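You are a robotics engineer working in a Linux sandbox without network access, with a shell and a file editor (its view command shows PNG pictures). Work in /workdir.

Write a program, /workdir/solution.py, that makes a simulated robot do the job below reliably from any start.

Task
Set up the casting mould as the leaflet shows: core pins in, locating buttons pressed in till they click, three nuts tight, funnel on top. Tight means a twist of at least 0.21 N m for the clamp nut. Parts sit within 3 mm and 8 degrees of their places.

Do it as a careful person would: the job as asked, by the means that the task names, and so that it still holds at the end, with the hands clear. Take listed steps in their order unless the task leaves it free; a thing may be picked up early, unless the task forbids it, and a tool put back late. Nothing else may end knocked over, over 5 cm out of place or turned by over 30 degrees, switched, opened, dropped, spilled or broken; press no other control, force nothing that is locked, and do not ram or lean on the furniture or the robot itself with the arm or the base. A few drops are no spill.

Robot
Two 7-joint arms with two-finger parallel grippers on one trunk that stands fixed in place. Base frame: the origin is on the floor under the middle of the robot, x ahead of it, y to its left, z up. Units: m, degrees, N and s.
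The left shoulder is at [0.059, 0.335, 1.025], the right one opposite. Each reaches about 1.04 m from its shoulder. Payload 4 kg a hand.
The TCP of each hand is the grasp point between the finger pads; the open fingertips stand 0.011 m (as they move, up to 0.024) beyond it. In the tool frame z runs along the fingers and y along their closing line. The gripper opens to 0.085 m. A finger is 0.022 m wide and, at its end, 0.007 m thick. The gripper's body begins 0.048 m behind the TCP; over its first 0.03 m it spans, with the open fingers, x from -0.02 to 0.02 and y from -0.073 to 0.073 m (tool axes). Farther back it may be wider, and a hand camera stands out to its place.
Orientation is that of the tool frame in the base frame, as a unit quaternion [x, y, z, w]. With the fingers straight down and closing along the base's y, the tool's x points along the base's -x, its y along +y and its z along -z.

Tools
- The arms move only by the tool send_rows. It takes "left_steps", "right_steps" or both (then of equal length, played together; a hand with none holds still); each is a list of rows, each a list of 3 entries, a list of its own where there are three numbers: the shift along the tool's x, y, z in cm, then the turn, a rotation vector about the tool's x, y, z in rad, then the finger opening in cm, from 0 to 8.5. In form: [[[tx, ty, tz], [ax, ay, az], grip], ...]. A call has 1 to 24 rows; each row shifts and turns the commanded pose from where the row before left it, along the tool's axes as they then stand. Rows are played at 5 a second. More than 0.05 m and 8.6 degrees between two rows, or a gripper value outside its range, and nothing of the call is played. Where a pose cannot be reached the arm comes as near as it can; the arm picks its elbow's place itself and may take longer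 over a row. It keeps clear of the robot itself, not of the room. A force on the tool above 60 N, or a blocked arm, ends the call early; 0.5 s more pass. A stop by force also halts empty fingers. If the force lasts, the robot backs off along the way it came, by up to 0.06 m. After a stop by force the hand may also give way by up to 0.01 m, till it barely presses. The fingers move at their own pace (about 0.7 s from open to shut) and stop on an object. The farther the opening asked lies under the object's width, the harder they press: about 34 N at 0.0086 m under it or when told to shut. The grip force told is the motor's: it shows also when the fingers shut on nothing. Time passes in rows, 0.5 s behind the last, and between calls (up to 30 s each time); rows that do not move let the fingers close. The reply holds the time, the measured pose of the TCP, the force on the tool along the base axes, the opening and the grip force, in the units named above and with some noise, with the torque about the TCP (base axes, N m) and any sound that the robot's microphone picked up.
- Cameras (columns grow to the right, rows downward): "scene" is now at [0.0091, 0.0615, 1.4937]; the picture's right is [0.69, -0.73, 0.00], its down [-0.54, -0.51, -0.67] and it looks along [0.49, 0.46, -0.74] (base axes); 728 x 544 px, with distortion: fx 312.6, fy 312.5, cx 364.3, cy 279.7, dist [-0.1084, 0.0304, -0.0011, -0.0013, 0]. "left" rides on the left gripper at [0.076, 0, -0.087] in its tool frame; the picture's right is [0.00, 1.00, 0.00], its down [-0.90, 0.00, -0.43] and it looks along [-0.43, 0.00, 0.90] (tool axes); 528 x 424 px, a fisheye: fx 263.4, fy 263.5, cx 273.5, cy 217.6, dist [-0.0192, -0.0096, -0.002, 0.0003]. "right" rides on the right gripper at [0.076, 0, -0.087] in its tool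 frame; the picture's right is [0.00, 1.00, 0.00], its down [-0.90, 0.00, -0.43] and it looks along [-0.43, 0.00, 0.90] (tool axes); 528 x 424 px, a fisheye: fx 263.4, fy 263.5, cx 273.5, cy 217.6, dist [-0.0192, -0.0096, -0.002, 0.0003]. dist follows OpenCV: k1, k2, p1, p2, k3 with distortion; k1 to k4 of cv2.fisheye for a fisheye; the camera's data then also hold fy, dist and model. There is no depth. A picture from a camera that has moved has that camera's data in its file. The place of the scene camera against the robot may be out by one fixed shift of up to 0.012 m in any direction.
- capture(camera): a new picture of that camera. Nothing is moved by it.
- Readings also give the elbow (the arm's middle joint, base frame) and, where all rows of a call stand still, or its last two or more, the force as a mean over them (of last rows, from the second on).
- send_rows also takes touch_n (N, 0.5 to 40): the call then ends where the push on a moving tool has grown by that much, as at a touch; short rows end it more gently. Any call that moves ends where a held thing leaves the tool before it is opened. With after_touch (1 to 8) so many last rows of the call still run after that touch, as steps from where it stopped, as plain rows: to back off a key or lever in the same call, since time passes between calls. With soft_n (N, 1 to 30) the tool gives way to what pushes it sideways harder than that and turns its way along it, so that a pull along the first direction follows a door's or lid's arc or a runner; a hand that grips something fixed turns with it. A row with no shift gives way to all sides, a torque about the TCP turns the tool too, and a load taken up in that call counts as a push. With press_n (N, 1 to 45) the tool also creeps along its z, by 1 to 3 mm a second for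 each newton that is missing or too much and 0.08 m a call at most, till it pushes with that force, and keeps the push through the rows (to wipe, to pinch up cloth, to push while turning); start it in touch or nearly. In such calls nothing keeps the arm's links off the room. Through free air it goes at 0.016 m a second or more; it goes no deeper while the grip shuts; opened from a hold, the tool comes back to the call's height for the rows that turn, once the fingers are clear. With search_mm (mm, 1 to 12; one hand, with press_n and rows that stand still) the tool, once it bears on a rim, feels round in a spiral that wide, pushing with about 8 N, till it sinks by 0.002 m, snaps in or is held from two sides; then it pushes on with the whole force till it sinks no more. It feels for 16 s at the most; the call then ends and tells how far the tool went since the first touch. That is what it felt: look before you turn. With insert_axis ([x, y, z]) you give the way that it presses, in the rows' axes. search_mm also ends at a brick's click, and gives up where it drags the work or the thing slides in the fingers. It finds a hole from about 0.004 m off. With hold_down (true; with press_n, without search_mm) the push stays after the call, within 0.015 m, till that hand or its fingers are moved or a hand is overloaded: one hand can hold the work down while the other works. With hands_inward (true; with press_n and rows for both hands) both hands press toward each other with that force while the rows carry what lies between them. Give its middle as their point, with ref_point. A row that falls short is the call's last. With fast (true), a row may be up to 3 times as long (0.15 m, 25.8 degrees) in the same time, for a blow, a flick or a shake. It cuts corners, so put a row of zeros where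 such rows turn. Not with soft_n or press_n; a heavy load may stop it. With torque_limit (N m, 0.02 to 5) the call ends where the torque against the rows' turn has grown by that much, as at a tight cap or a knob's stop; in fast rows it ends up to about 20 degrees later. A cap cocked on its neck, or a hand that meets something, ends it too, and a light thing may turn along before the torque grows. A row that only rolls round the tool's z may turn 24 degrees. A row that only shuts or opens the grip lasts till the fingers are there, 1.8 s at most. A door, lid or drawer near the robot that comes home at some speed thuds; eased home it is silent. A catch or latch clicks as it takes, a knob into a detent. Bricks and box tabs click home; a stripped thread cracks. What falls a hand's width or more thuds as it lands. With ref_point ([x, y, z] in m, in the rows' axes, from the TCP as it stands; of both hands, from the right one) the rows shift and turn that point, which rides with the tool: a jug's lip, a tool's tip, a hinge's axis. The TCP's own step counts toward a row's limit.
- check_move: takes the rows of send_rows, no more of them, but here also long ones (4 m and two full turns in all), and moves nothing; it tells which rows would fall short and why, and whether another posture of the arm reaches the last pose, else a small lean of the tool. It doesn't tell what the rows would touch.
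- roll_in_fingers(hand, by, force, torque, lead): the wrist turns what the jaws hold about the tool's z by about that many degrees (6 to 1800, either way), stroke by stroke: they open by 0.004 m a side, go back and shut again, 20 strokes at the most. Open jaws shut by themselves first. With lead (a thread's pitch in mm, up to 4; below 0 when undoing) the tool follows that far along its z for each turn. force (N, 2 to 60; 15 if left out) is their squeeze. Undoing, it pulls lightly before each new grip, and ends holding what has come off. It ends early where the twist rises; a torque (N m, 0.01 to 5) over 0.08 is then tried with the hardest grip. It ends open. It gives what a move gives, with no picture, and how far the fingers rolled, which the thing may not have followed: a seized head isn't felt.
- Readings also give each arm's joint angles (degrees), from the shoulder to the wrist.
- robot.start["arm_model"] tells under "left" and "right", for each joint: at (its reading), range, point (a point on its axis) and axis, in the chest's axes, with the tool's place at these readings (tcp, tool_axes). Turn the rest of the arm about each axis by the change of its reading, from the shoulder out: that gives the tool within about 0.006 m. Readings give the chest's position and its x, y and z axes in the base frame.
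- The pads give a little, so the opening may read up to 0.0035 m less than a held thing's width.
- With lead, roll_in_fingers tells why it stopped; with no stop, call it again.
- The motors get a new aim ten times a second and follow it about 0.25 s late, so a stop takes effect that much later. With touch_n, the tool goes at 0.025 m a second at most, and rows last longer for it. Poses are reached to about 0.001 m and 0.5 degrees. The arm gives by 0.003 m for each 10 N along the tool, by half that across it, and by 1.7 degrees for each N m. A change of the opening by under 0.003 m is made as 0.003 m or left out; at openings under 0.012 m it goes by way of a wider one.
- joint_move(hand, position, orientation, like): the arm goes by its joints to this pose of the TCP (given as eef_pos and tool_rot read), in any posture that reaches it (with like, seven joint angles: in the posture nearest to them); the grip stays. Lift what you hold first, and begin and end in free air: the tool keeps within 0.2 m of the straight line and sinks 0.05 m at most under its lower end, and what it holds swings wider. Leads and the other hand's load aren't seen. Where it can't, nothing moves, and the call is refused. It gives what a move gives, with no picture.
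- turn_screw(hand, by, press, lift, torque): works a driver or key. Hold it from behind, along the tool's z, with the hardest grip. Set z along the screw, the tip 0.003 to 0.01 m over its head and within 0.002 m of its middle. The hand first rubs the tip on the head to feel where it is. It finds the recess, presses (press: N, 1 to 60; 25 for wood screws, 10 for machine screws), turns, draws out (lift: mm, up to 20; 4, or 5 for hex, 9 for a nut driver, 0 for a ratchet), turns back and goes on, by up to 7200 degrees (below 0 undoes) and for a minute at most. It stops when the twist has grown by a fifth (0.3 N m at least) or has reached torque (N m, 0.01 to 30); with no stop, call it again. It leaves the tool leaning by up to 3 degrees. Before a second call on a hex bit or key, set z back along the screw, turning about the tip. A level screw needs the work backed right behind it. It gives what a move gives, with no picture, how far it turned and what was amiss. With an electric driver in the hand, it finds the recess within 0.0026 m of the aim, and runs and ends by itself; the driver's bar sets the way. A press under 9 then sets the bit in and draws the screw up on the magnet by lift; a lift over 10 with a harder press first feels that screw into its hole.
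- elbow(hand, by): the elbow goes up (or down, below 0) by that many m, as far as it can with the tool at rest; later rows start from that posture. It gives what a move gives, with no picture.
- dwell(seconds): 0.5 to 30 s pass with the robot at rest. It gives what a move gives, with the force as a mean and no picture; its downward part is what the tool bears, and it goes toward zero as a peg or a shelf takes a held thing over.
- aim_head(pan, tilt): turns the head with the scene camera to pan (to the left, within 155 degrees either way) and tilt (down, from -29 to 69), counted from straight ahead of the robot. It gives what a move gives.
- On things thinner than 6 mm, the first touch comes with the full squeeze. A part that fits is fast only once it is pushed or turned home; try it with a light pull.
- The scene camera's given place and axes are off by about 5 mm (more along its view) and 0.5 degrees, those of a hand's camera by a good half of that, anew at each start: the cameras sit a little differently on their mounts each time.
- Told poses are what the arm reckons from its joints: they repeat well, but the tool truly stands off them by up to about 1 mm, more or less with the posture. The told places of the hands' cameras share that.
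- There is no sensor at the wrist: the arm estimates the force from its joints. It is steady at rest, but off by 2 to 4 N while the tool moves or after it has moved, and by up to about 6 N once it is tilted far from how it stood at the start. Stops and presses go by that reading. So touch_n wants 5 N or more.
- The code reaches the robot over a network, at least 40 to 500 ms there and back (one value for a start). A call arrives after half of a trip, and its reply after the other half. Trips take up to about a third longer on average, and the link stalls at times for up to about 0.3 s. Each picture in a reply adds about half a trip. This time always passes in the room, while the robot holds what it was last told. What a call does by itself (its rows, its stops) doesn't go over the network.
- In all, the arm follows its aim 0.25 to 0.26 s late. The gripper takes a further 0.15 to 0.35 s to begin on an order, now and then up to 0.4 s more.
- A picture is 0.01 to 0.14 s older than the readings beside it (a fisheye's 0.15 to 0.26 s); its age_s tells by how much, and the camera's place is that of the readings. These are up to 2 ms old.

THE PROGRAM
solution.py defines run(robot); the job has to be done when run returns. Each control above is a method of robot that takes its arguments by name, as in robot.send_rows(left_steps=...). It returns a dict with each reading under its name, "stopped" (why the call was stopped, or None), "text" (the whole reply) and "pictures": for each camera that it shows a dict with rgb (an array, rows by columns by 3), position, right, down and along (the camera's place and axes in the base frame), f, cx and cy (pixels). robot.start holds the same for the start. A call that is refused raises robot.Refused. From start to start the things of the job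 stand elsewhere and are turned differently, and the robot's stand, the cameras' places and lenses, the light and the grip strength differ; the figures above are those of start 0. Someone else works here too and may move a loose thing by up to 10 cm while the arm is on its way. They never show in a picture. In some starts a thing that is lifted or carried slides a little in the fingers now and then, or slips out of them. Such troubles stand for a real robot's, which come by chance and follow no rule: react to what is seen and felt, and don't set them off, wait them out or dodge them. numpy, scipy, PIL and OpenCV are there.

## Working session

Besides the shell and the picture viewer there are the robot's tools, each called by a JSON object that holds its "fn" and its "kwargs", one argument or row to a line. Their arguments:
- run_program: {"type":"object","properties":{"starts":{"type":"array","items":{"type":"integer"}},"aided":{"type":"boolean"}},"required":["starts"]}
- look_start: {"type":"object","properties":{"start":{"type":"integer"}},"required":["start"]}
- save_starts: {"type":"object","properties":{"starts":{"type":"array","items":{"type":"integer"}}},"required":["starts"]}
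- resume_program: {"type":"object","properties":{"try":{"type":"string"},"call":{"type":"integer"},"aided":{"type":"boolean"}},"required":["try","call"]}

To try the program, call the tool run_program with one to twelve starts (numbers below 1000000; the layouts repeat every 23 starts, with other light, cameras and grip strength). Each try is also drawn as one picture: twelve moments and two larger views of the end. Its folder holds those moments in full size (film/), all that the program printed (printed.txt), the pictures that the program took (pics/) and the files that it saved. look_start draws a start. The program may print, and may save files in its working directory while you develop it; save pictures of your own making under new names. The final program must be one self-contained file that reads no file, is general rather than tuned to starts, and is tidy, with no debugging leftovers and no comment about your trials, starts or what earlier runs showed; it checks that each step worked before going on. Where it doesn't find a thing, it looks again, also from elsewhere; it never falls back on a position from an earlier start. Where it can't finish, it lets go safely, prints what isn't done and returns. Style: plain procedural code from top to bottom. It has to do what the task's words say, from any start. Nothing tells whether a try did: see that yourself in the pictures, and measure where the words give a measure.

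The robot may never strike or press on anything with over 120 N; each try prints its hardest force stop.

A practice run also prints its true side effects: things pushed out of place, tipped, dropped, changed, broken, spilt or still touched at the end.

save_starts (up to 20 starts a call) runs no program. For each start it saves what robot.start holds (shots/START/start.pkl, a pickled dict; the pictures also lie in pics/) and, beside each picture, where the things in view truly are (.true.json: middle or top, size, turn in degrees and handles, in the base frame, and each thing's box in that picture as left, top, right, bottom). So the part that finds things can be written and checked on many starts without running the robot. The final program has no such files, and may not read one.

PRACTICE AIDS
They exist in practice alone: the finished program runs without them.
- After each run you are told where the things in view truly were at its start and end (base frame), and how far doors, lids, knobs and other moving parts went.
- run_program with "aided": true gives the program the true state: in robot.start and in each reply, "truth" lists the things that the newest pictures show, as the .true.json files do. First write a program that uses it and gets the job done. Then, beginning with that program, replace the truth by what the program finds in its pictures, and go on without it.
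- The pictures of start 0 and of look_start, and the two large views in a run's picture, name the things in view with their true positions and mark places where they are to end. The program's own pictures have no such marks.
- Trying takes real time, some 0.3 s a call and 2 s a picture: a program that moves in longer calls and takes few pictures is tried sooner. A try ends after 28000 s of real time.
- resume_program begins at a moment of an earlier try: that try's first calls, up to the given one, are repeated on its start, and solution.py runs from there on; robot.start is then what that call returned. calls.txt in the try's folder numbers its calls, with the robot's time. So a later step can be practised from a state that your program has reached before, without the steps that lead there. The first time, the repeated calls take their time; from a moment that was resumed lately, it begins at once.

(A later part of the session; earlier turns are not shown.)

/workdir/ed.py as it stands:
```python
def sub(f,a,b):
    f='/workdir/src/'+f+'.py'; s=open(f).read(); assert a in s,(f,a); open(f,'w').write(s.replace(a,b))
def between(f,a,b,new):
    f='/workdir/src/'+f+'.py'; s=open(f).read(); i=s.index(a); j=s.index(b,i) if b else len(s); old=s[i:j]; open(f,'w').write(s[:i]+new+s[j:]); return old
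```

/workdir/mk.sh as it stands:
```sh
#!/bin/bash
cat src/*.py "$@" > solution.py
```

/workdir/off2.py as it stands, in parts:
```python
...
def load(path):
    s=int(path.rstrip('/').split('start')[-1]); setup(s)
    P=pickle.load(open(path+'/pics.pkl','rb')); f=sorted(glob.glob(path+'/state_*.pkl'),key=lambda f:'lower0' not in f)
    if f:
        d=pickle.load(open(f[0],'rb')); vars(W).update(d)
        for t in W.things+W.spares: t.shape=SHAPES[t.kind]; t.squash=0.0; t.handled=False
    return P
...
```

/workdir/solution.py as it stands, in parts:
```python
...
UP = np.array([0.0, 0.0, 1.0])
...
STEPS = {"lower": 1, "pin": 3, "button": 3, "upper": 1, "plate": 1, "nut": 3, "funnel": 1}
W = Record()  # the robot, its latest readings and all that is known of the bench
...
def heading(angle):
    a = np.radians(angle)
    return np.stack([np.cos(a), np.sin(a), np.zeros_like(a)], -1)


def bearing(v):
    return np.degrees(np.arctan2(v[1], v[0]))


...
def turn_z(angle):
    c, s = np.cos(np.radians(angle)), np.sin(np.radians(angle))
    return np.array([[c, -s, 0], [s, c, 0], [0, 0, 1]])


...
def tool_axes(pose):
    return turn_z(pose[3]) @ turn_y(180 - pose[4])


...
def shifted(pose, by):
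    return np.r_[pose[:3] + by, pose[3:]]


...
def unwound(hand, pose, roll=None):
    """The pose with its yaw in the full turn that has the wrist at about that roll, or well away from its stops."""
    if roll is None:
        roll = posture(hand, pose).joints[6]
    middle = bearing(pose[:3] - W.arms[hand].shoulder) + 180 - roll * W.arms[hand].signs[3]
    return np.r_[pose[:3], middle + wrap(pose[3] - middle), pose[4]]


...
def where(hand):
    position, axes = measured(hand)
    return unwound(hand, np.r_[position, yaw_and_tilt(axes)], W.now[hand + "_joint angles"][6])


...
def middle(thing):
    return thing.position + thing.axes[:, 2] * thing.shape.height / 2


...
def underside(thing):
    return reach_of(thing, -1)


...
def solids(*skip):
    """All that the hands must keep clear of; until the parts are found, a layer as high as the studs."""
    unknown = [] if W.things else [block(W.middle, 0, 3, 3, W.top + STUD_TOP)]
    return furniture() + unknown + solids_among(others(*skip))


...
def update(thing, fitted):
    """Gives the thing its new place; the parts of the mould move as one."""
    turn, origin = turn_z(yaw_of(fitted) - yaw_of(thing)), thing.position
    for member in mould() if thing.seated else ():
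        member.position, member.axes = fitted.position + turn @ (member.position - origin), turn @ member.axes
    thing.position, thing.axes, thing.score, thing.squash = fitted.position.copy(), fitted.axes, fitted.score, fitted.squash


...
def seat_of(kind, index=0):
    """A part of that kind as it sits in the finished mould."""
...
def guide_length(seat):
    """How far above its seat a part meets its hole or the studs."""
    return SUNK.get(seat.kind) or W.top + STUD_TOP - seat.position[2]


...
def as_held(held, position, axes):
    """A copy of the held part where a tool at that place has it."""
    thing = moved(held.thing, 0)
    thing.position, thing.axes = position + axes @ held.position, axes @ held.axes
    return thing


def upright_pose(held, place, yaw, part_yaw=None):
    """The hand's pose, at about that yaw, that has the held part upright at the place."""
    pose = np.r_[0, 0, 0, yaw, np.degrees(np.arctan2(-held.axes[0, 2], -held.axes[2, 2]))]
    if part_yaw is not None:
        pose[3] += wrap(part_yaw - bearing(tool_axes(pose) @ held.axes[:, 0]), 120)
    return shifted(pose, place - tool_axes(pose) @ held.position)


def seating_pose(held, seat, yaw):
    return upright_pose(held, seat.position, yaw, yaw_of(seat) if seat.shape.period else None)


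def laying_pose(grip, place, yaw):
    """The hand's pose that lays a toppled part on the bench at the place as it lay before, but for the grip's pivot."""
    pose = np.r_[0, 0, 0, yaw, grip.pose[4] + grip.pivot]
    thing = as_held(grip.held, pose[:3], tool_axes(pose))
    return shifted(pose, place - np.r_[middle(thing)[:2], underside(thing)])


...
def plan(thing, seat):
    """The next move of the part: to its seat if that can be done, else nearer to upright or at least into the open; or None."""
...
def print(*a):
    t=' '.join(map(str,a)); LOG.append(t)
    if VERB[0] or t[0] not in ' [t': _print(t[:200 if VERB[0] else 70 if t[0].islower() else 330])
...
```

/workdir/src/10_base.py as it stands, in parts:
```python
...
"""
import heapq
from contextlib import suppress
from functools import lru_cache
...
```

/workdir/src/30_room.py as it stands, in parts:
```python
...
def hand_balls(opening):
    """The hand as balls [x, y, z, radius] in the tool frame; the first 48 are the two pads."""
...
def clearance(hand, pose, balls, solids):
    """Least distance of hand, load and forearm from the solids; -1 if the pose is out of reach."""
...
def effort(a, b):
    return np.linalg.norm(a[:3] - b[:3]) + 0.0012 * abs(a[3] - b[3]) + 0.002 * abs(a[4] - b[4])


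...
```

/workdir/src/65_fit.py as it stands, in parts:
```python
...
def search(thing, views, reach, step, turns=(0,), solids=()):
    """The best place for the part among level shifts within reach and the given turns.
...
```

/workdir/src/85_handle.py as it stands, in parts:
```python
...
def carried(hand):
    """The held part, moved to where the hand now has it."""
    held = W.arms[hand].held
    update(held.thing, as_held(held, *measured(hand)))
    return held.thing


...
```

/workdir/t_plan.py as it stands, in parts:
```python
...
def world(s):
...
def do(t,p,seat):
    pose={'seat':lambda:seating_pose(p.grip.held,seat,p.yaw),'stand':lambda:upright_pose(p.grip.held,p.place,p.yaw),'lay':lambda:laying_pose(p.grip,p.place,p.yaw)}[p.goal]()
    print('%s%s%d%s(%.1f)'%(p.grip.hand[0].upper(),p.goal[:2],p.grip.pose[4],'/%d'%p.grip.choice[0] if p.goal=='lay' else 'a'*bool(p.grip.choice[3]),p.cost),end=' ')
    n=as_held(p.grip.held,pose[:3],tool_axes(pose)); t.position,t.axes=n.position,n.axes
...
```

```bash
cd /workdir; cp src/30_room.py v/30_room_old.py; cat > p_.py <<'EOF'
from ed import *
between('30_room','def effort(a, b):',None,'''def effort(a, b):
    step = np.abs(a - b)
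    return np.linalg.norm(step[..., :3], axis=-1) + 0.0012 * step[..., 3] + 0.002 * step[..., 4]


def via_poses(hand, start, goal):
    """Poses that a way may lead through: above both ends and, with a load, low over the bench between them."""
    arm, poses = W.arms[hand], []
    tilts = {start[4], goal[4]} | (set() if arm.held else {0.0})
    for end, lift, pull, tilt in product((start, goal), (0, 0.03, 0.07, 0.12, 0.2, 0.3), (-0.1, 0, 0.04, 0.1, 0.22), tilts):
        poses.append(np.r_[end[:3] + lift * UP + pull * heading(bearing(arm.shoulder - end[:3])), end[3], tilt])
    if arm.held:
        ahead = (goal - start)[:3] * [1, 1, 0]
        for share, aside, lift, end in product((0, 0.2, 0.4, 0.6, 0.8), (-0.09, -0.04, 0, 0.04, 0.09), (0, 0.02, 0.045), (start, goal)):
            poses.append(np.r_[start[:3] + share * ahead + aside * heading(bearing(ahead) + 90) + lift * UP, end[3:]])
    return poses


def exposure(held, poses):
    """For the move between any two of the poses, how high and how near the bench's open edges it has the load."""
    loads = [as_held(held, pose[:3], tool_axes(pose)) for pose in poses]
    spots = (np.array([[*middle(load)[:2], underside(load)] for load in loads]) - W.bench.centre) @ turn_z(W.bench.yaw)
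    x, y, height = np.moveaxis(np.linspace(spots[:, None], spots[None], 5), -1, 0)
    inset = np.minimum(W.bench.half[0] - np.abs(x), W.bench.half[1] + y)
    return np.exp(-np.maximum(inset, -0.05) / (0.03 + np.abs(height))).mean(0)


def find_way(hand, start, goal, balls, solids, margin=0.012):
    """The best chain of straight moves that stays in reach and clear, or None. A load is kept low and away from the edge."""
    nodes = np.array([start, goal] + [pose for pose in via_poses(hand, start, goal) if clearance(hand, pose, balls, solids) > margin])
    costs = 0.03 + effort(nodes[:, None], nodes)
    if W.arms[hand].held:
        costs *= 1 + 30 * exposure(W.arms[hand].held, nodes)
    remaining = np.where(np.arange(len(nodes)) == 1, 0, np.inf)
    for _ in range(4):
        remaining = np.minimum(remaining, (costs + remaining).min(1))
    ends = [(end, clearance(hand, end, balls, solids)) for end in (start, goal)]

    def free(a, b):
        count = int(effort(a, b) / 0.012) + 2
        for s in sorted(np.linspace(0, 1, count + 1)[1:-1], key=lambda s: abs(s - 0.5)):
            pose = a + s * (b - a)
            need = min([margin] + [room - 0.001 + 0.15 * effort(np.r_[pose[:2], end[2], pose[3:]], end) for end, room in ends])
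            if clearance(hand, pose, balls, solids) < need:
                return False
        return True

    ways, offers = {}, [(0.0, 0.0, 0, [])]
    for _ in range(1500):
        while offers and offers[0][2] in ways:
            heapq.heappop(offers)
        if not offers:
            break
        _, cost, i, before = heapq.heappop(offers)
        if before and not free(nodes[before[-1]], nodes[i]):
            continue
        ways[i] = before + [i]
        if i == 1:
            return list(nodes[ways[i][1:]])
        for k, total in enumerate(cost + costs[i]):
            heapq.heappush(offers, (total + 1.2 * remaining[k], total, k, ways[i]))
    return None
''')
EOF
python p_.py; ./mk.sh; sed -n 1,25p off.py; cat > t_way.py <<'EOF'
from t_plan import *
import solution as S
old={}; old.update(vars(S)); exec(open('v/30_room_old.py').read(),old)
def metric(held,poses):
    P=np.array(poses); e=S.exposure(held,P); return sum((0.09+effort(P[i],P[i+1]))*e[i,i+1] for i in range(len(P)-1))/0.075, sum((0.09+effort(P[i],P[i+1])) for i in range(len(P)-1))/0.075
tot=[]
for s in map(int,sys.argv[1:]):
    R,o=world(s); W.bench.centre[2]=0.87
    for kind in STEPS:
        for i,t in enumerate([t for t in W.things if t.kind==kind]):
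            seat=seat_of(kind,i)
            for n in range(5):
                p=plan(t,seat)
                if p is None: break
                g=p.grip; h=g.hand
                pose={'seat':lambda:shifted(seating_pose(g.held,seat,p.yaw),(guide_length(seat)+0.014)*UP),'stand':lambda:shifted(upright_pose(g.held,p.place,p.yaw),.02*UP),'lay':lambda:shifted(laying_pose(g,p.place,p.yaw),.02*UP)}[p.goal]()
                W.arms[h].held=g.held; a=unwound(h,shifted(g.pose,0.02*UP)); b=unwound(h,pose); balls=np.vstack([hand_balls(g.width),g.held.balls]); sol=solids(t)
                r=[]
                for f in (old['find_way'],S.find_way):
                    t0=time.process_time(); w=f(h,a,b,balls,sol); r+=[*(metric(g.held,[a]+w) if w else (np.nan,np.nan)),len(w or []),time.process_time()-t0]
                W.arms[h].held=None; tot.append(r)
                if len(sys.argv)<3 or np.isnan(r).any() or r[-1]>3: print(s,kind,p.goal,np.round(r,2),w and ' > '.join('%.0f %.0f %.0f y%.0f t%.0f'%(*((q[:3]-W.bench.centre)@R*1000),*q[3:]) for q in [a]+w))
                so=sys.stdout; sys.stdout=open('/dev/null','w'); do(t,p,seat); sys.stdout=so
                if p.goal=='seat': break
            t.position,t.axes,t.seated=seat.position,seat.axes,True
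print(np.nanmean(tot,0),np.nanmax(tot,0))
EOF
python t_way.py 3
```

```text
import pickle,glob,time,sys
exec(''.join(open(f).read() for f in sorted(glob.glob('/workdir/src/*.py'))))
def setup(start):
    d=pickle.load(open(f'/workdir/shots/{start%23}/start.pkl','rb'))
    W.__dict__.clear(); W.robot=Record(start=d); W.now=dict(d); W.arms={h:read_arm(h) for h in HANDS}
def true(P,name):
    out={}
    for c in P:
        for t in c.get('truth') or []:
            if t['name']==name: out[tuple(t['centre'])]=t
    return list(out.values())
def mv(c): return balance(make_view(c,c['hand'],c['tool'],c['width']))
def grid(ims,cols):
    ims=list(ims)
    while len(ims)%cols: ims.append(ims[0]*0)
    return np.vstack([np.hstack(ims[i:i+cols]) for i in range(0,len(ims),cols)])
def show(im): return np.clip(im[...,::-1]*110,0,255).astype(np.uint8).copy()
np.set_printoptions(suppress=True,linewidth=200,precision=2)
NAMES={'table':'mould table','lower':'lower mould half','upper':'upper mould half','plate':'clamp plate','funnel':'pouring funnel','nut':'clamp nut','pin':'core pin','button':'locating button'}
def tpart(kind,t,top=0.87):
    c=np.array(t['centre'])
    if t['tilt']>45:
        ax=turn_z(t["yaw"]+180)@turn_y(90); return part(kind,np.r_[c[:2],top+0.0065]-ax[:,2]*SHAPES[kind].height/2,ax)
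    return part(kind,np.r_[c[:2],top+t['foot_top_z'][0]-0.87],turn_z(t['yaw']+90))
def draw(thing,view,size=300,solids=(),half=None):Traceback (most recent call last):
  File "/workdir/t_way.py", line 20, in <module>
    t0=time.process_time(); w=f(h,a,b,balls,sol); r+=[*(metric(g.held,[a]+w) if w else (np.nan,np.nan)),len(w or []),time.process_time()-t0]
                              ~^^^^^^^^^^^^^^^^^
  File "<string>", line 64, in find_way
AttributeError: 'types.SimpleNamespace' object has no attribute 'arms'
```

```bash
cd /workdir; sed -i 's/^import solution as S/import off as S/' t_way.py; python t_way.py 3
```

```text
3 lower seat [2.14 8.16 2.   0.06 2.07 8.2  2.   0.2 ] -12 -206 46 y245 t-10 > -12 -206 116 y245 t-10 > 101 -45 114 y105 t-10
3 pin seat [1.96 8.46 2.   0.05 1.52 8.06 2.   0.12] 253 -232 56 y225 t0 > 138 -84 101 y225 t0 > 109 -47 80 y75 t0
3 pin seat [1.64 6.29 2.   0.08 1.62 5.7  2.   0.12] 272 -53 56 y120 t0 > 179 -44 101 y120 t0 > 140 -101 80 y60 t0
3 pin seat [2.7  6.22 2.   0.05 1.59 7.1  3.   0.13] 256 -175 56 y180 t0 > 162 -141 86 y180 t0 > 155 -95 101 y135 t0 > 171 -47 80 y135 t0
3 button stand [ 3.62 10.44  2.    0.07  1.93 11.11  3.    0.14] 261 -90 48 y41 t24 > 191 -166 68 y41 t24 > 88 -171 68 y41 t24 > 44 -191 41 y140 t-66
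3 button seat [ 1.84  7.31  2.    0.13  0.95 10.14  5.    0.23] 42 -170 54 y75 t0 > 29 -118 54 y135 t-0 > 48 -90 99 y135 t-0 > 68 -61 99 y135 t-0 > 120 -55 99 y135 t-0 > 140 -26 78 y135 t-0
3 button stand [3.93 9.13 3.   0.47 2.75 9.54 3.   0.19] 240 -17 48 y241 t24 > 156 44 93 y240 t-66 > 254 112 71 y240 t-66 > 254 112 41 y240 t-66
3 button seat [ 3.13  9.68  3.    0.27  1.62 10.84  4.    0.22] 233 106 54 y150 t0 > 149 52 74 y150 t0 > 149 52 54 y255 t0 > 190 -30 99 y255 t0 > 106 -85 78 y255 t0
3 button stand [ 2.37  9.14  2.    0.06  2.11 10.11  3.    0.12] 268 -127 48 y83 t24 > 223 -140 68 y83 t24 > 134 -165 68 y140 t-66 > 44 -191 41 y140 t-66
3 button seat [ 1.22  6.93  2.    0.09  0.74 10.38  4.    0.15] 42 -170 54 y75 t0 > 21 -136 54 y75 t0 > 46 -60 74 y195 t0 > 72 -43 99 y195 t0 > 174 -85 78 y195 t0
3 upper seat [0.8  6.35 2.   0.09 0.77 6.5  2.   0.19] -40 -32 45 y220 t-20 > -3 -47 115 y220 t-20 > 98 -54 113 y115 t-20
3 plate stand [0.33 3.87 1.   0.03 0.33 3.87 1.   0.11] -172 -142 48 y178 t-20 > 16 -207 48 y180 t-20
3 plate seat [1.86 6.91 2.   0.1  1.86 6.91 2.   0.18] 11 -202 46 y360 t0 > 50 -209 116 y360 t0 > 101 -88 114 y255 t0
3 nut seat [2.02 6.1  2.   0.04 1.32 9.09 4.   0.2 ] 180 78 47 y225 t0 > 120 48 47 y135 t0 > 112 33 92 y135 t0 > 140 -1 145 y135 t0 > 140 -1 115 y135 t0
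3 nut seat [2.66 7.67 2.   0.05 1.83 8.69 3.   0.18] 225 156 47 y45 t0 > 134 74 92 y45 t0 > 85 -97 145 y75 t0 > 85 -97 115 y75 t0
3 nut seat [ 6.52 11.96  2.    0.05  4.9  13.73  3.    0.35] 219 236 49 y330 t20 > 169 38 94 y330 t20 > 237 -114 117 y45 t20 > 201 -97 117 y45 t20
3 funnel seat [ 2.93  8.35  2.    0.07  2.48 13.39  5.    0.23] 246 51 64 y45 t0 > 195 55 64 y45 t0 > 137 65 64 y195 t0 > 137 65 109 y195 t0 > 140 -65 182 y195 t0 > 140 -65 112 y195 t0
[2.45 7.82 2.06 0.1  1.79 9.02 3.   0.18] [ 6.52 11.96  3.    0.47  4.9  13.73  5.    0.35]
```

```bash
cd /workdir; cat > t_dr.py <<'EOF'
import re,glob,numpy as np
for f in sorted(glob.glob('runs/04[3-9]*/log.txt')+glob.glob('runs/05*/log.txt')):
    L=open(f).read().split('\n')
    for i,l in enumerate(L):
        if l.startswith('Injected') and l.split()[1] in('pin','button','nut','funnel'):
            k=l.split()[1]; p=np.array(re.search(r'\[(.*)\]',l).group(1).split(),float)
            res='?'
            for m in L[i+2:]:
                if 'no loose' in m: res='lost?'
                if 'saved' in m or 'Gave up' in m: break
                if ' plan '+k in m:
                    q=np.array(re.search(r'\[([^\]]*)\]',m).group(1).split(),float); res=(res if res!='?' else '')+' %3.0f z%.0f %s'%(np.hypot(*(q-p[:3])[:2]),q[2]-870,re.search(r'tilt \d+',m).group(0) if 'tilt' in m else ''); break
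            print(k,'%3.0f t%.0f'%(p[2]-870,p[4]),res,f[5:-8])
EOF
python t_dr.py | sort -k1,1 -k2,2n
```

```text
button  43 t-64   29 z6 tilt 90 051_start16
button  45 t10   44 z10 tilt 90 051_start5
button  46 t6   33 z6 tilt 90 051_start5
button  54 t25   14 z6 tilt 90 051_start1
button  82 t-0   25 z6 tilt 90 051_start0
button  84 t1    9 z36 tilt 90 051_start16
button 152 t0   96 z6 tilt 90 051_start0
funnel  64 t0 ? 050_start9
funnel 101 t-0   27 z24 tilt 56 050_start2
funnel 108 t-0   82 z27 tilt 90 050_start13
funnel 118 t0   29 z70 tilt 56 050_start9
nut  60 t10   11 z7 tilt 0 050_start13
nut  79 t0   70 z14 tilt 90 050_start2
nut  96 t0   22 z7 tilt 0 051_start0
nut 103 t-10   40 z7 tilt 0 051_start0
nut 110 t-0  125 z7 tilt 180 051_start16
nut 112 t-0   44 z15 tilt 90 051_start5
nut 114 t-0   44 z53 tilt 1 050_start2
nut 114 t0   21 z14 tilt 90 050_start9
nut 118 t0   67 z7 tilt 0 051_start1
nut 118 t10   83 z15 tilt 90 050_start13
nut 124 t0 lost? 402 z14 tilt 0 050_start2
pin  81 t-20   19 z42 tilt 3 051_start16
pin  90 t-20   20 z28 tilt 0 051_start5
pin  91 t11   14 z42 tilt 0 051_start1
pin 107 t0   21 z42 tilt 0 051_start1
pin 122 t0    5 z42 tilt 2 051_start16
```

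```bash
cd /workdir; python - <<'EOF'
from ed import *
sub('30_room','(0.03 + np.abs(height))','(0.02 + 0.6 * np.abs(height))')
sub('30_room','1 + 30 * exposure','1 + 60 * exposure')
EOF
./mk.sh; python t_way.py 3 | grep -v "lower\|upper"; time python t_way.py 0 1 2 4 5 6 7 8 9 10 11 12
```

```text
3 pin seat [0.94 8.46 2.   0.05 0.63 8.06 2.   0.13] 253 -232 56 y225 t0 > 138 -84 101 y225 t0 > 109 -47 80 y75 t0
3 pin seat [0.82 6.29 2.   0.08 0.84 5.7  2.   0.12] 272 -53 56 y120 t0 > 179 -44 101 y120 t0 > 140 -101 80 y60 t0
3 pin seat [1.67 6.22 2.   0.05 0.63 7.74 3.   0.13] 256 -175 56 y180 t0 > 162 -141 86 y180 t0 > 113 -122 101 y135 t0 > 171 -47 80 y135 t0
3 button stand [ 2.06 10.44  2.    0.07  0.74 11.11  3.    0.12] 261 -90 48 y41 t24 > 191 -166 68 y41 t24 > 88 -171 68 y41 t24 > 44 -191 41 y140 t-66
3 button seat [ 0.88  7.31  2.    0.14  0.25 10.14  5.    0.22] 42 -170 54 y75 t0 > 29 -118 54 y135 t-0 > 48 -90 99 y135 t-0 > 68 -61 99 y135 t-0 > 120 -55 99 y135 t-0 > 140 -26 78 y135 t-0
3 button stand [ 2.41  9.13  3.    0.48  1.35 10.99  4.    0.19] 240 -17 48 y241 t24 > 156 44 93 y240 t-66 > 159 70 68 y240 t-66 > 254 112 71 y240 t-66 > 254 112 41 y240 t-66
3 button seat [ 1.76  9.68  3.    0.28  0.62 12.13  5.    0.22] 233 106 54 y150 t0 > 149 52 74 y150 t0 > 149 52 54 y255 t0 > 182 30 74 y255 t0 > 165 -69 99 y255 t0 > 106 -85 78 y255 t0
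3 button stand [ 1.14  9.14  2.    0.06  0.87 10.29  3.    0.13] 268 -127 48 y83 t24 > 178 -153 93 y83 t24 > 89 -178 48 y140 t-66 > 44 -191 41 y140 t-66
3 button seat [0.47 6.93 2.   0.09 0.18 9.03 3.   0.16] 42 -170 54 y75 t0 > 46 -60 74 y75 t0 > 72 -43 99 y195 t0 > 174 -85 78 y195 t0
3 plate stand [0.09 3.87 1.   0.03 0.09 3.87 1.   0.11] -172 -142 48 y178 t-20 > 16 -207 48 y180 t-20
3 plate seat [0.86 6.91 2.   0.11 0.86 6.91 2.   0.2 ] 11 -202 46 y360 t0 > 50 -209 116 y360 t0 > 101 -88 114 y255 t0
3 nut seat [1.08 6.1  2.   0.04 0.52 9.09 4.   0.2 ] 180 78 47 y225 t0 > 120 48 47 y135 t0 > 112 33 92 y135 t0 > 140 -1 145 y135 t0 > 140 -1 115 y135 t0
3 nut seat [ 1.48  7.67  2.    0.05  0.69 10.5   4.    0.17] 225 156 47 y45 t0 > 169 55 47 y75 t0 > 134 74 92 y75 t0 > 85 -97 145 y75 t0 > 85 -97 115 y75 t0
3 nut seat [ 4.7  11.96  2.    0.05  2.56 18.36  6.    0.27] 219 236 49 y330 t20 > 216 169 49 y330 t20 > 172 105 94 y330 t20 > 205 -30 94 y330 t20 > 205 -30 94 y45 t20 > 111 -53 117 y45 t20 > 201 -97 117 y45 t20
3 funnel seat [ 1.55  8.35  2.    0.07  1.06 13.39  5.    0.23] 246 51 64 y45 t0 > 195 55 64 y45 t0 > 137 65 64 y195 t0 > 137 65 109 y195 t0 > 140 -65 182 y195 t0 > 140 -65 112 y195 t0
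[1.36 7.82 2.06 0.11 0.77 9.53 3.29 0.18] [ 4.7  11.96  3.    0.48  2.56 18.36  6.    0.27]
4 button stand [ 1.98 10.17  2.    0.16   nan   nan  0.    4.  ] None
6 button stand [ 1.64 12.15  2.    0.72   nan   nan  0.    6.74] None
12 button stand [ 4.43  9.47  2.    0.22  3.55 12.39  4.    3.03] 263 -4 48 y38 t24 > 226 17 48 y38 t24 > 275 69 41 y240 t24 > 272 54 48 y240 t-66 > 275 69 41 y240 t-66
[1.26 7.26 1.96 0.09 0.69 8.98 3.13 0.27] [11.41 14.02  3.    0.72  3.55 21.95  8.    6.74]
real	3m5.070s
user	3m5.097s
sys	0m0.084s
```

```bash
cd /workdir; python - <<'EOF'
from ed import *
between('30_room','    remaining = np.where(',None,'''    ends = [(end, clearance(hand, end, balls, solids)) for end in (start, goal)]

    @lru_cache(maxsize=None)
    def free(i, k):
        count = int(effort(nodes[i], nodes[k]) / 0.012) + 2
        for s in sorted(np.linspace(0, 1, count + 1)[1:-1], key=lambda s: abs(s - 0.5)):
            pose = nodes[i] + s * (nodes[k] - nodes[i])
            need = min([margin] + [room - 0.001 + 0.15 * effort(np.r_[pose[:2], end[2], pose[3:]], end) for end, room in ends])
            if clearance(hand, pose, balls, solids) < need:
                return False
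        return True

    for attempt in range(1200):
        remaining = np.where(np.arange(len(nodes)) == 1, 0, np.inf)
        for _ in range(6):
            remaining = np.minimum(remaining, (costs + remaining).min(1))
        if np.isinf(remaining[0]):
            break
        way = [0]
        while way[-1] != 1:
            way.append((costs[way[-1]] + remaining).argmin())
        if all([free(i, k) for i, k in zip(way, way[1:])]):
            return list(nodes[way[1:]])
        for i, k in zip(way, way[1:]):
            costs[i, k] = costs[i, k] * 0.98 if free(i, k) else np.inf
    return None
''')
EOF
sed -i 's/for attempt in range(1200)/for _ in range(1200)/' src/30_room.py; time python t_way.py 0 1 2 4 5 6 7 8 9 10 11 12
```

```text
6 button stand [ 1.64 12.15  2.    0.78   nan   nan  0.    6.36] None
12 button stand [ 4.43  9.47  2.    0.22  3.48 14.32  4.    3.22] 263 -4 48 y38 t24 > 226 17 48 y38 t24 > 275 69 41 y240 t24 > 223 2 68 y240 t-66 > 275 69 41 y240 t-66
[1.26 7.26 1.96 0.1  0.71 9.79 3.64 0.25] [11.41 14.02  3.    0.78  3.48 23.15  8.    6.36]
real	3m5.208s
user	3m5.209s
sys	0m0.067s
```

```bash
cd /workdir; python - <<'EOF'
from ed import *
between('30_room','def via_poses(','def exposure(','''def high_poses(hand, start, goal):
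    """Poses above both ends of a way, through which it may lead."""
    arm = W.arms[hand]
    tilts = {start[4], goal[4]} | (set() if arm.held else {0.0})
    return [np.r_[end[:3] + lift * UP + pull * heading(bearing(arm.shoulder - end[:3])), end[3], tilt]
            for end, lift, pull, tilt in product((start, goal), (0, 0.03, 0.07, 0.12, 0.2, 0.3), (-0.1, 0, 0.04, 0.1, 0.22), tilts)]


def low_poses(start, goal):
    """Poses low over the bench between the ends of a way."""
    ahead = (goal - start)[:3] * [1, 1, 0]
    return [np.r_[start[:3] + share * ahead + aside * heading(bearing(ahead) + 90) + lift * UP, end[3:]]
            for share, aside, lift, end in product((0, 0.2, 0.4, 0.6, 0.8), (-0.09, -0.04, 0, 0.04, 0.09), (0, 0.02, 0.045), (start, goal))]


''')
between('30_room','def find_way(','    ends = [','''def best_way(hand, start, goal, between, held, balls, solids, margin=0.012):
    """The shortest clear chain through the poses between; with a load, exposed moves count as longer."""
    nodes = np.array([start, goal] + [pose for pose in between if clearance(hand, pose, balls, solids) > margin])
    costs = (0.03 + effort(nodes[:, None], nodes)) * (1 + 60 * exposure(held, nodes) if held else 1)
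''')
between('30_room','    for _ in range(1200)',None,'''    for _ in range(600 if held else 1500):
        remaining = np.where(np.arange(len(nodes)) == 1, 0, np.inf)
        for _ in range(6):
            remaining = np.minimum(remaining, (costs + remaining).min(1))
        if np.isinf(remaining[0]):
            break
        way = [0]
        while way[-1] != 1:
            way.append((costs[way[-1]] + remaining).argmin())
        blocked = [move for move in zip(way, way[1:]) if not free(*move)]
        if not blocked:
            return list(nodes[way[1:]])
        for move in blocked:
            costs[move] = np.inf
    return None


def find_way(hand, start, goal, balls, solids):
    """Straight moves that stay in reach and clear, or None. A load is kept low and away from the edge if that can be done."""
    held, high = W.arms[hand].held, high_poses(hand, start, goal)
    way = held and best_way(hand, start, goal, high + low_poses(start, goal), held, balls, solids)
    return way or best_way(hand, start, goal, high, None, balls, solids)
''')
sub('10_base','import heapq\n','')
EOF
grep -n heapq src/*; time python t_way.py 4 6 12 13 14 15 16 17 18 19 20 21 22
```

```text
Traceback (most recent call last):
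  File "/workdir/t_way.py", line 20, in <module>
    t0=time.process_time(); w=f(h,a,b,balls,sol); r+=[*(metric(g.held,[a]+w) if w else (np.nan,np.nan)),len(w or []),time.process_time()-t0]
                              ~^^^^^^^^^^^^^^^^^
  File "<string>", line 89, in find_way
NameError: name 'heapq' is not defined. Did you mean: 'help'? Or did you forget to import 'heapq'?

real	0m0.671s
user	0m0.800s
sys	0m0.052s
```

```bash
cd /workdir; sed -i '1i import heapq' v/30_room_old.py; time python t_way.py 4 6 12 13 14 15 16 17 18 19 20 21 22
```

```text
6 button stand [ 1.64 12.15  2.    0.72  3.92 11.58  3.    3.13] 40 -181 48 y305 t24 > 51 -219 48 y305 t24 > 47 -273 71 y80 t24 > 36 -235 41 y80 t-66
14 button stand [ 1.63 12.07  2.    0.72  3.9  11.51  3.    3.1 ] 40 -180 48 y300 t24 > 50 -219 48 y300 t24 > 47 -273 71 y80 t24 > 36 -235 41 y80 t-66
15 button stand [ 0.93 12.46  2.    0.47  3.97 12.67  3.    3.1 ] 31 -170 48 y310 t24 > 42 -209 48 y310 t24 > 71 -279 71 y80 t24 > 46 -182 41 y80 t-66
[1.42 7.31 1.98 0.1  0.8  8.93 3.17 0.26] [25.13 13.82  3.    0.72  4.43 16.55  7.    3.13]
real	3m10.818s
user	3m10.861s
sys	0m0.076s
```

```bash
cd /workdir; python - <<'EOF'
from ed import *
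sub('30_room','def best_way(hand, start, goal, between, held, balls, solids, margin=0.012):','def best_way(hand, start, goal, between, balls, solids, margin=0.012):')
sub('30_room','''    nodes = np.array([start, goal] + [pose for pose in between''','''    held = W.arms[hand].held
    nodes = np.array([start, goal] + [pose for pose in between''')
sub('30_room','range(600 if held else 1500)','range(1000)')
between('30_room','    held, high = W.arms',None,'''    high = high_poses(hand, start, goal)
    way = W.arms[hand].held and best_way(hand, start, goal, high + low_poses(start, goal), balls, solids)
    return way or best_way(hand, start, goal, high, balls, solids)
''')
EOF
sed -i 's/r\[-1\]>3/r[-1]>2 or r[4]>4/' t_way.py; time python t_way.py 6 12 14 15; ./mk.sh devtail.py; sed -n '/^def effort/,$p' src/30_room.py | head -5
```

```text
6 button stand [ 1.64 12.15  2.    0.73  1.46 14.2   3.    5.01] 40 -181 48 y305 t24 > 7 -139 161 y80 t-66 > 7 -139 41 y80 t-66 > 36 -235 41 y80 t-66
12 button stand [ 4.43  9.47  2.    0.21  3.55 12.39  4.    2.91] 263 -4 48 y38 t24 > 226 17 48 y38 t24 > 275 69 41 y240 t24 > 272 54 48 y240 t-66 > 275 69 41 y240 t-66
14 button stand [ 1.63 12.07  2.    0.69  1.45 14.12  3.    4.97] 40 -180 48 y300 t24 > 7 -139 161 y80 t-66 > 7 -139 41 y80 t-66 > 36 -235 41 y80 t-66
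15 button stand [ 0.93 12.46  2.    0.48  0.84 14.51  3.    4.78] 31 -170 48 y310 t24 > 21 -85 161 y80 t-66 > 21 -85 41 y80 t-66 > 46 -182 41 y80 t-66
15 button stand [ 0.7  12.77  3.    0.35  0.45 14.72  4.    3.27] 29 -170 48 y300 t24 > 62 -144 68 y300 t24 > 21 -85 111 y80 t-66 > 21 -85 41 y80 t-66 > 46 -182 41 y80 t-66
[1.24 7.38 2.03 0.1  0.76 9.04 3.15 0.43] [ 5.52 12.77  3.    0.73  3.55 16.45  6.    5.01]
def effort(a, b):
    step = np.abs(a - b)
    return np.linalg.norm(step[..., :3], axis=-1) + 0.0012 * step[..., 3] + 0.002 * step[..., 4]


real	1m18.307s
user	1m18.397s
sys	0m0.084s
```

{"fn": "run_program", "kwargs": {
  "starts": [72,77,78,79,80,81,82,83],
  "aided": true
}}

```text
start 72: the program ran to its end; ended at 1519 s after 687 calls; force stops 0; side effects: mould lock2 on the floor; picture: runs/053_start72/film.png
truly, at the start (base frame, m): mould table middle [0.619, -0.138, 0.907], turned -135.0 degrees; lower mould half middle [0.668, 0.053, 0.878], turned -115.0 degrees; core pin middle [0.421, -0.1, 0.882], turned -109.0 degrees; core pin middle [0.534, -0.24, 0.882], turned 147.0 degrees; core pin middle [0.459, -0.142, 0.882], turned -40.0 degrees; upper mould half middle [0.801, -0.065, 0.878], turned -150.0 degrees; clamp plate middle [0.844, 0.147, 0.874], turned -32.0 degrees; pouring funnel middle [0.626, -0.295, 0.893], turned -136.0 degrees; locating button middle [0.524, -0.199, 0.877], turned 41.0 degrees; locating button middle [0.577, -0.252, 0.877], turned -119.0 degrees; locating button middle [0.486, -0.173, 0.877], turned 83.0 degrees; clamp nut middle [0.692, -0.267, 0.877], turned -99.0 degrees; clamp nut middle [0.715, -0.354, 0.877], turned -141.0 degrees; clamp nut middle [0.781, -0.41, 0.877],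 turned 64.0 degrees; fan setting middle [0.305, -0.517, 0.807], turned -135.0 degrees
truly, at the end (base frame, m): mould table middle [0.619, -0.138, 0.907], turned -135.0 degrees; lower mould half middle [0.62, -0.138, 0.892], turned -15.0 degrees; core pin middle [0.611, -0.173, 0.903], turned 160.0 degrees; core pin middle [0.654, -0.128, 0.903], turned 102.0 degrees; upper mould half middle [0.801, -0.065, 0.878], turned -150.0 degrees; clamp plate middle [0.844, 0.147, 0.874], turned -32.0 degrees; pouring funnel middle [0.626, -0.295, 0.893], turned -136.0 degrees; locating button middle [0.63, -0.1, 0.903], turned 36.0 degrees; locating button middle [0.647, -0.165, 0.903], turned 63.0 degrees; locating button middle [0.391, -0.311, 0.007], turned 51.0 degrees; clamp nut middle [0.692, -0.267, 0.877], turned -99.0 degrees; clamp nut middle [0.715, -0.354, 0.877], turned -141.0 degrees; clamp nut middle [0.781, -0.41, 0.877], turned 64.0 degrees; top drawer middle [0.723, -0.044, 0.738], slid to 0.0 (shut 0.0, open 0.445)
truly, parts that move: top drawer slides from 0 (shut) to 445 (open) mm: 0 at the start, 0 to 0 on the way, 0 at the end; second drawer slides from 0 (shut) to 445 (open) mm: 0 at the start, 0 to 0 on the way, 0 at the end
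lower 1: the lower slipped out of the fingers
button 3: no loose button was where it had been seen
button 3: no loose button was where it had been seen
button 3: no loose button was where it had been seen
button 3: no hand can take the button

start 77: the program ran to its end; ended at 2122 s after 881 calls; force stops 0; side effects: none; picture: runs/053_start77/film.png
truly, at the start (base frame, m): mould table middle [0.6, -0.167, 0.907], turned -135.0 degrees; lower mould half middle [0.668, 0.053, 0.878], turned -115.0 degrees; core pin middle [0.47, -0.021, 0.882], turned 87.0 degrees; core pin middle [0.499, 0.034, 0.882], turned -9.0 degrees; core pin middle [0.703, -0.26, 0.882], turned -106.0 degrees; upper mould half middle [0.801, -0.065, 0.878], turned -150.0 degrees; clamp plate middle [0.765, 0.184, 0.874], turned -140.0 degrees; pouring funnel middle [0.658, -0.305, 0.893], turned 35.0 degrees; locating button middle [0.466, -0.138, 0.877], turned -44.0 degrees; locating button middle [0.4, -0.066, 0.877], turned -29.0 degrees; clamp nut middle [0.415, -0.115, 0.877], turned 91.0 degrees; clamp nut middle [0.737, -0.193, 0.877], turned 113.0 degrees; clamp nut middle [0.753, -0.352, 0.877], turned -111.0 degrees
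truly, at the end (base frame, m): mould table middle [0.6, -0.167, 0.907], turned -135.0 degrees; lower mould half middle [0.6, -0.168, 0.892], turned 105.0 degrees; core pin middle [0.591, -0.203, 0.903], turned 120.0 degrees; core pin middle [0.575, -0.142, 0.903], turned -68.0 degrees; core pin middle [0.635, -0.158, 0.903], turned 120.0 degrees; upper mould half middle [0.601, -0.167, 0.908], turned -135.0 degrees; clamp plate middle [0.609, -0.176, 0.92], turned -135.0 degrees; pouring funnel middle [0.6, -0.166, 0.933], turned 61.0 degrees; locating button middle [0.628, -0.195, 0.903], turned 25.0 degrees; locating button middle [0.563, -0.178, 0.903], turned -165.0 degrees; locating button middle [0.61, -0.13, 0.903], turned -138.0 degrees; clamp nut middle [0.538, -0.184, 0.931], turned 64.0 degrees; clamp nut middle [0.645, -0.212, 0.931], turned 62.0 degrees; clamp nut middle [0.616, -0.105, 0.931], turned -102.0 degrees; fan setting middle [0.305, -0.517, 0.807], turned -135.0 degrees
truly, parts that move: top drawer slides from 0 (shut) to 445 (open) mm: 0 at the start, 0 to 0 on the way, 0 at the end; second drawer slides from 0 (shut) to 445 (open) mm: 0 at the start, 0 to 0 on the way, 0 at the end
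The mould is set up.

start 78: the program ran to its end; ended at 2172 s after 858 calls; force stops 0; side effects: none; picture: runs/053_start78/film.png
truly, at the start (base frame, m): mould table middle [0.599, -0.121, 0.907], turned -134.0 degrees; lower mould half middle [0.668, 0.053, 0.878], turned -115.0 degrees; core pin middle [0.435, -0.112, 0.882], turned -11.0 degrees; core pin middle [0.49, -0.001, 0.882], turned 38.0 degrees; core pin middle [0.396, -0.078, 0.882], turned 83.0 degrees; upper mould half middle [0.801, -0.065, 0.878], turned -150.0 degrees; clamp plate middle [0.787, 0.21, 0.874], turned 36.0 degrees; pouring funnel middle [0.641, -0.261, 0.893], turned -135.0 degrees; locating button middle [0.679, -0.223, 0.877], turned 141.0 degrees; locating button middle [0.428, -0.054, 0.877], turned 86.0 degrees; locating button middle [0.487, -0.172, 0.877], turned -127.0 degrees; clamp nut middle [0.723, -0.308, 0.877], turned -26.0 degrees; clamp nut middle [0.75, -0.389, 0.877], turned -34.0 degrees; clamp nut middle [0.663, -0.342, 0.877], turned 92.0 degrees
truly, at the end (base frame, m): mould table middle [0.599, -0.121, 0.907], turned -134.0 degrees; lower mould half middle [0.599, -0.121, 0.892], turned 106.0 degrees; core pin middle [0.634, -0.112, 0.903], turned -157.0 degrees; core pin middle [0.573, -0.097, 0.903], turned 127.0 degrees; core pin middle [0.591, -0.157, 0.903], turned 7.0 degrees; upper mould half middle [0.599, -0.121, 0.908], turned -134.0 degrees; clamp plate middle [0.586, -0.124, 0.92], turned 106.0 degrees; pouring funnel middle [0.599, -0.121, 0.933], turned -45.0 degrees; locating button middle [0.562, -0.132, 0.903], turned 131.0 degrees; locating button middle [0.609, -0.083, 0.903], turned 12.0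 degrees; locating button middle [0.627, -0.148, 0.903], turned 109.0 degrees; clamp nut middle [0.645, -0.165, 0.931], turned -166.0 degrees; clamp nut middle [0.615, -0.059, 0.931], turned -14.0 degrees; clamp nut middle [0.537, -0.138, 0.931], turned -166.0 degrees; fan setting middle [0.305, -0.517, 0.807], turned -135.0 degrees
truly, parts that move: top drawer slides from 0 (shut) to 445 (open) mm: 0 at the start, 0 to 0 on the way, 0 at the end; second drawer slides from 0 (shut) to 445 (open) mm: 0 at the start, 0 to 0 on the way, 0 at the end
The mould is set up.

start 79: the program ran to its end; ended at 2108 s after 825 calls; force stops 0; side effects: none; picture: runs/053_start79/film.png
truly, at the start (base frame, m): mould table middle [0.619, -0.138, 0.907], turned -135.0 degrees; lower mould half middle [0.668, 0.053, 0.878], turned -115.0 degrees; core pin middle [0.457, -0.151, 0.882], turned 33.0 degrees; core pin middle [0.472, 0.006, 0.882], turned -36.0 degrees; core pin middle [0.586, -0.286, 0.882], turned 156.0 degrees; upper mould half middle [0.801, -0.066, 0.878], turned -150.0 degrees; clamp plate middle [0.778, 0.174, 0.874], turned -128.0 degrees; pouring funnel middle [0.769, -0.424, 0.893], turned 39.0 degrees; locating button middle [0.516, 0.031, 0.877], turned 112.0 degrees; locating button middle [0.521, -0.209, 0.877], turned 137.0 degrees; locating button middle [0.419, -0.103, 0.877], turned -169.0 degrees; clamp nut middle [0.667, -0.292, 0.877], turned 50.0 degrees; clamp nut middle [0.559, -0.239, 0.877], turned 145.0 degrees; clamp nut middle [0.757, -0.337, 0.877], turned -134.0 degrees
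truly, at the end (base frame, m): mould table middle [0.619, -0.138, 0.907], turned -135.0 degrees; lower mould half middle [0.618, -0.139, 0.892], turned 105.0 degrees; core pin middle [0.608, -0.173, 0.903], turned 108.0 degrees; core pin middle [0.652, -0.129, 0.903], turned -94.0 degrees; core pin middle [0.592, -0.114, 0.903], turned 110.0 degrees; upper mould half middle [0.618, -0.138, 0.908], turned -135.0 degrees; clamp plate middle [0.629, -0.147, 0.92], turned -135.0 degrees; pouring funnel middle [0.619, -0.138, 0.933], turned 39.0 degrees; locating button middle [0.58, -0.149, 0.903], turned 34.0 degrees; locating button middle [0.646, -0.166, 0.903], turned -69.0 degrees; locating button middle [0.628, -0.101, 0.903], turned 31.0 degrees; clamp nut middle [0.557, -0.155, 0.931], turned 178.0 degrees; clamp nut middle [0.635, -0.076, 0.931], turned 136.0 degrees; clamp nut middle [0.664, -0.183, 0.931], turned 76.0 degrees; fan setting middle [0.305, -0.517, 0.807], turned -135.0 degrees
truly, parts that move: top drawer slides from 0 (shut) to 445 (open) mm: 0 at the start, 0 to 0 on the way, 0 at the end; second drawer slides from 0 (shut) to 445 (open) mm: 0 at the start, 0 to 0 on the way, 0 at the end
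plate 1: the plate is no longer where it was
The mould is set up.

start 80: the program ran to its end; ended at 2563 s after 987 calls; force stops 0; side effects: none; picture: runs/053_start80/film.png
truly, at the start (base frame, m): mould table middle [0.595, -0.132, 0.907], turned -140.0 degrees; lower mould half middle [0.668, 0.053, 0.878], turned -115.0 degrees; core pin middle [0.441, -0.151, 0.882], turned -96.0 degrees; core pin middle [0.587, -0.302, 0.882], turned -105.0 degrees; core pin middle [0.733, -0.209, 0.882], turned 124.0 degrees; upper mould half middle [0.801, -0.066, 0.878], turned -150.0 degrees; clamp plate middle [0.859, 0.135, 0.874], turned -129.0 degrees; pouring funnel middle [0.739, -0.413, 0.893], turned 121.0 degrees; locating button middle [0.412, -0.076, 0.877], turned 40.0 degrees; locating button middle [0.418, -0.122, 0.877], turned -138.0 degrees; locating button middle [0.518, 0.025, 0.877], turned 141.0 degrees; clamp nut middle [0.788, -0.354, 0.877], turned -133.0 degrees; clamp nut middle [0.635, -0.322, 0.877], turned 172.0 degrees; clamp nut middle [0.688, -0.243, 0.877], turned -160.0 degrees
truly, at the end (base frame, m): mould table middle [0.595, -0.132, 0.907], turned -140.0 degrees; lower mould half middle [0.596, -0.131, 0.892], turned 100.0 degrees; core pin middle [0.573, -0.104, 0.903], turned -157.0 degrees; core pin middle [0.583, -0.165, 0.903], turned -124.0 degrees; core pin middle [0.631, -0.125, 0.903], turned 49.0 degrees; upper mould half middle [0.595, -0.132, 0.908], turned -141.0 degrees; clamp plate middle [0.604, -0.143, 0.92], turned -141.0 degrees; pouring funnel middle [0.595, -0.132, 0.933], turned -104.0 degrees; locating button middle [0.621, -0.161, 0.903], turned -178.0 degrees;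 clamp nut middle [0.532, -0.143, 0.931], turned -21.0 degrees; clamp nut middle [0.617, -0.072, 0.931], turned -9.0 degrees; clamp nut middle [0.636, -0.181, 0.931], turned -103.0 degrees; fan setting middle [0.305, -0.517, 0.807], turned -135.0 degrees
truly, parts that move: top drawer slides from 0 (shut) to 445 (open) mm: 0 at the start, 0 to 0 on the way, 0 at the end; second drawer slides from 0 (shut) to 445 (open) mm: 0 at the start, 0 to 0 on the way, 0 at the end
button 1: the button slipped out of the fingers
nut 1: the nut slipped out of the fingers
The mould is set up.

start 81: the program ran to its end; ended at 2042 s after 853 calls; force stops 0; side effects: none; picture: runs/053_start81/film.png
truly, at the start (base frame, m): mould table middle [0.619, -0.138, 0.907], turned -135.0 degrees; lower mould half middle [0.668, 0.053, 0.878], turned -115.0 degrees; core pin middle [0.859, 0.181, 0.882], turned 154.0 degrees; core pin middle [0.467, -0.11, 0.882], turned 69.0 degrees; core pin middle [0.609, -0.301, 0.882], turned 63.0 degrees; upper mould half middle [0.801, -0.065, 0.878], turned -150.0 degrees; clamp plate middle [0.771, 0.165, 0.874], turned -135.0 degrees; pouring funnel middle [0.677, -0.248, 0.893], turned -125.0 degrees; locating button middle [0.42, -0.068, 0.877], turned 112.0 degrees; locating button middle [0.584, -0.261, 0.877], turned 38.0 degrees; locating button middle [0.467, 0.003, 0.877], turned -116.0 degrees; clamp nut middle [0.749, -0.332, 0.877], turned -65.0 degrees; clamp nut middle [0.694, -0.348, 0.877], turned 138.0 degrees; clamp nut middle [0.487, -0.183, 0.877], turned -25.0 degrees; fan setting middle [0.305, -0.517, 0.807], turned -135.0 degrees
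truly, at the end (base frame, m): mould table middle [0.619, -0.138, 0.907], turned -135.0 degrees; lower mould half middle [0.619, -0.138, 0.892], turned 105.0 degrees; core pin middle [0.653, -0.129, 0.903], turned 8.0 degrees; core pin middle [0.61, -0.173, 0.903], turned 9.0 degrees; core pin middle [0.593, -0.112, 0.903], turned 33.0 degrees; upper mould half middle [0.618, -0.138, 0.908], turned 105.0 degrees; clamp plate middle [0.622, -0.125, 0.92], turned -15.0 degrees; pouring funnel middle [0.619, -0.138, 0.933], turned 25.0 degrees; locating button middle [0.581, -0.148, 0.903], turned -100.0 degrees; locating button middle [0.647, -0.166, 0.903], turned -160.0 degrees; clamp nut middle [0.664, -0.183, 0.931], turned 151.0 degrees; clamp nut middle [0.557, -0.154, 0.931], turned -90.0 degrees; clamp nut middle [0.635, -0.076, 0.931], turned -22.0 degrees; fan setting middle [0.305, -0.517, 0.807], turned -135.0 degrees
truly, parts that move: top drawer slides from 0 (shut) to 445 (open) mm: 0 at the start, 0 to 0 on the way, 0 at the end; second drawer slides from 0 (shut) to 445 (open) mm: 0 at the start, 0 to 0 on the way, 0 at the end
The mould is set up.

start 82: the program ran to its end; ended at 1886 s after 798 calls; force stops 0; side effects: none; picture: runs/053_start82/film.png
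truly, at the start (base frame, m): mould table middle [0.612, -0.139, 0.907], turned -134.0 degrees; lower mould half middle [0.668, 0.053, 0.878], turned -115.0 degrees; core pin middle [0.695, -0.252, 0.882], turned 53.0 degrees; core pin middle [0.531, -0.207, 0.882], turned -121.0 degrees; core pin middle [0.476, -0.168, 0.882], turned -78.0 degrees; upper mould half middle [0.801, -0.065, 0.878], turned -150.0 degrees; clamp plate middle [0.777, 0.166, 0.874], turned -124.0 degrees; pouring funnel middle [0.625, -0.294, 0.893], turned -137.0 degrees; locating button middle [0.411, -0.094, 0.877], turned 42.0 degrees; locating button middle [0.471, -0.008, 0.877], turned 95.0 degrees; locating button middle [0.485, -0.216, 0.877], turned -57.0 degrees; clamp nut middle [0.671, -0.385, 0.877], turned -50.0 degrees; clamp nut middle [0.746, -0.206, 0.877], turned 136.0 degrees; clamp nut middle [0.757, -0.42, 0.877], turned 70.0 degrees
truly, at the end (base frame, m): mould table middle [0.611, -0.139, 0.907], turned -134.0 degrees; lower mould half middle [0.612, -0.14, 0.892], turned -133.0 degrees; core pin middle [0.646, -0.129, 0.903], turned 83.0 degrees; core pin middle [0.604, -0.175, 0.903], turned 148.0 degrees; core pin middle [0.586, -0.115, 0.903], turned -138.0 degrees; upper mould half middle [0.612, -0.14, 0.908], turned 106.0 degrees; clamp plate middle [0.614, -0.127, 0.92], turned -14.0 degrees; pouring funnel middle [0.612, -0.139, 0.933], turned 133.0 degrees; locating button middle [0.64, -0.166, 0.903], turned -88.0 degrees; locating button middle [0.621, -0.102, 0.903], turned 120.0 degrees; locating button middle [0.575, -0.151, 0.903], turned -54.0 degrees; clamp nut middle [0.626, -0.077, 0.931], turned -57.0 degrees; clamp nut middle [0.658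, -0.183, 0.931], turned -113.0 degrees; clamp nut middle [0.55, -0.157, 0.931], turned -77.0 degrees; fan setting middle [0.305, -0.517, 0.807], turned -135.0 degrees
truly, parts that move: top drawer slides from 0 (shut) to 445 (open) mm: 0 at the start, 0 to 0 on the way, 0 at the end; second drawer slides from 0 (shut) to 445 (open) mm: 0 at the start, 0 to 0 on the way, 0 at the end
The mould is set up.

start 83: the program ran to its end; ended at 2266 s after 838 calls; force stops 0; side effects: none; picture: runs/053_start83/film.png
truly, at the start (base frame, m): mould table middle [0.619, -0.138, 0.907], turned -135.0 degrees; lower mould half middle [0.668, 0.053, 0.878], turned -115.0 degrees; core pin middle [0.579, -0.268, 0.882], turned -47.0 degrees; core pin middle [0.47, -0.177, 0.882], turned 58.0 degrees; core pin middle [0.515, -0.194, 0.882], turned 147.0 degrees; upper mould half middle [0.801, -0.066, 0.878], turned -150.0 degrees; clamp plate middle [0.764, 0.203, 0.874], turned -134.0 degrees; pouring funnel middle [0.623, -0.298, 0.893], turned -136.0 degrees; locating button middle [0.749, 0.175, 0.879], turned -76.0 degrees; locating button middle [0.435, -0.123, 0.877], turned 63.0 degrees; locating button middle [0.545, -0.217, 0.877], turned -76.0 degrees; clamp nut middle [0.677, -0.243, 0.877], turned 103.0 degrees; clamp nut middle [0.721, -0.324, 0.877], turned 3.0 degrees; clamp nut middle [0.754, -0.376, 0.877], turned 172.0 degrees; fan setting middle [0.305, -0.517, 0.807], turned -135.0 degrees
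truly, at the end (base frame, m): mould table middle [0.618, -0.138, 0.907], turned -135.0 degrees; lower mould half middle [0.618, -0.139, 0.892], turned 105.0 degrees; core pin middle [0.592, -0.113, 0.903], turned -137.0 degrees; core pin middle [0.652, -0.13, 0.903], turned -1.0 degrees; core pin middle [0.608, -0.174, 0.903], turned 119.0 degrees; upper mould half middle [0.618, -0.138, 0.908], turned 105.0 degrees; clamp plate middle [0.621, -0.125, 0.92], turned -15.0 degrees; pouring funnel middle [0.618, -0.139, 0.933], turned -105.0 degrees; locating button middle [0.646, -0.166, 0.903], turned -31.0 degrees; locating button middle [0.58, -0.149, 0.903], turned -47.0 degrees; clamp nut middle [0.664, -0.183, 0.931], turned -77.0 degrees; clamp nut middle [0.557, -0.155, 0.931], turned -81.0 degrees; clamp nut middle [0.635, -0.076, 0.931], turned -119.0 degrees; fan setting middle [0.305, -0.517, 0.807], turned -135.0 degrees
truly, parts that move: top drawer slides from 0 (shut) to 445 (open) mm: 0 at the start, 0 to 0 on the way, 0 at the end; second drawer slides from 0 (shut) to 445 (open) mm: 0 at the start, 0 to 0 on the way, 0 at the end
The mould is set up.
```

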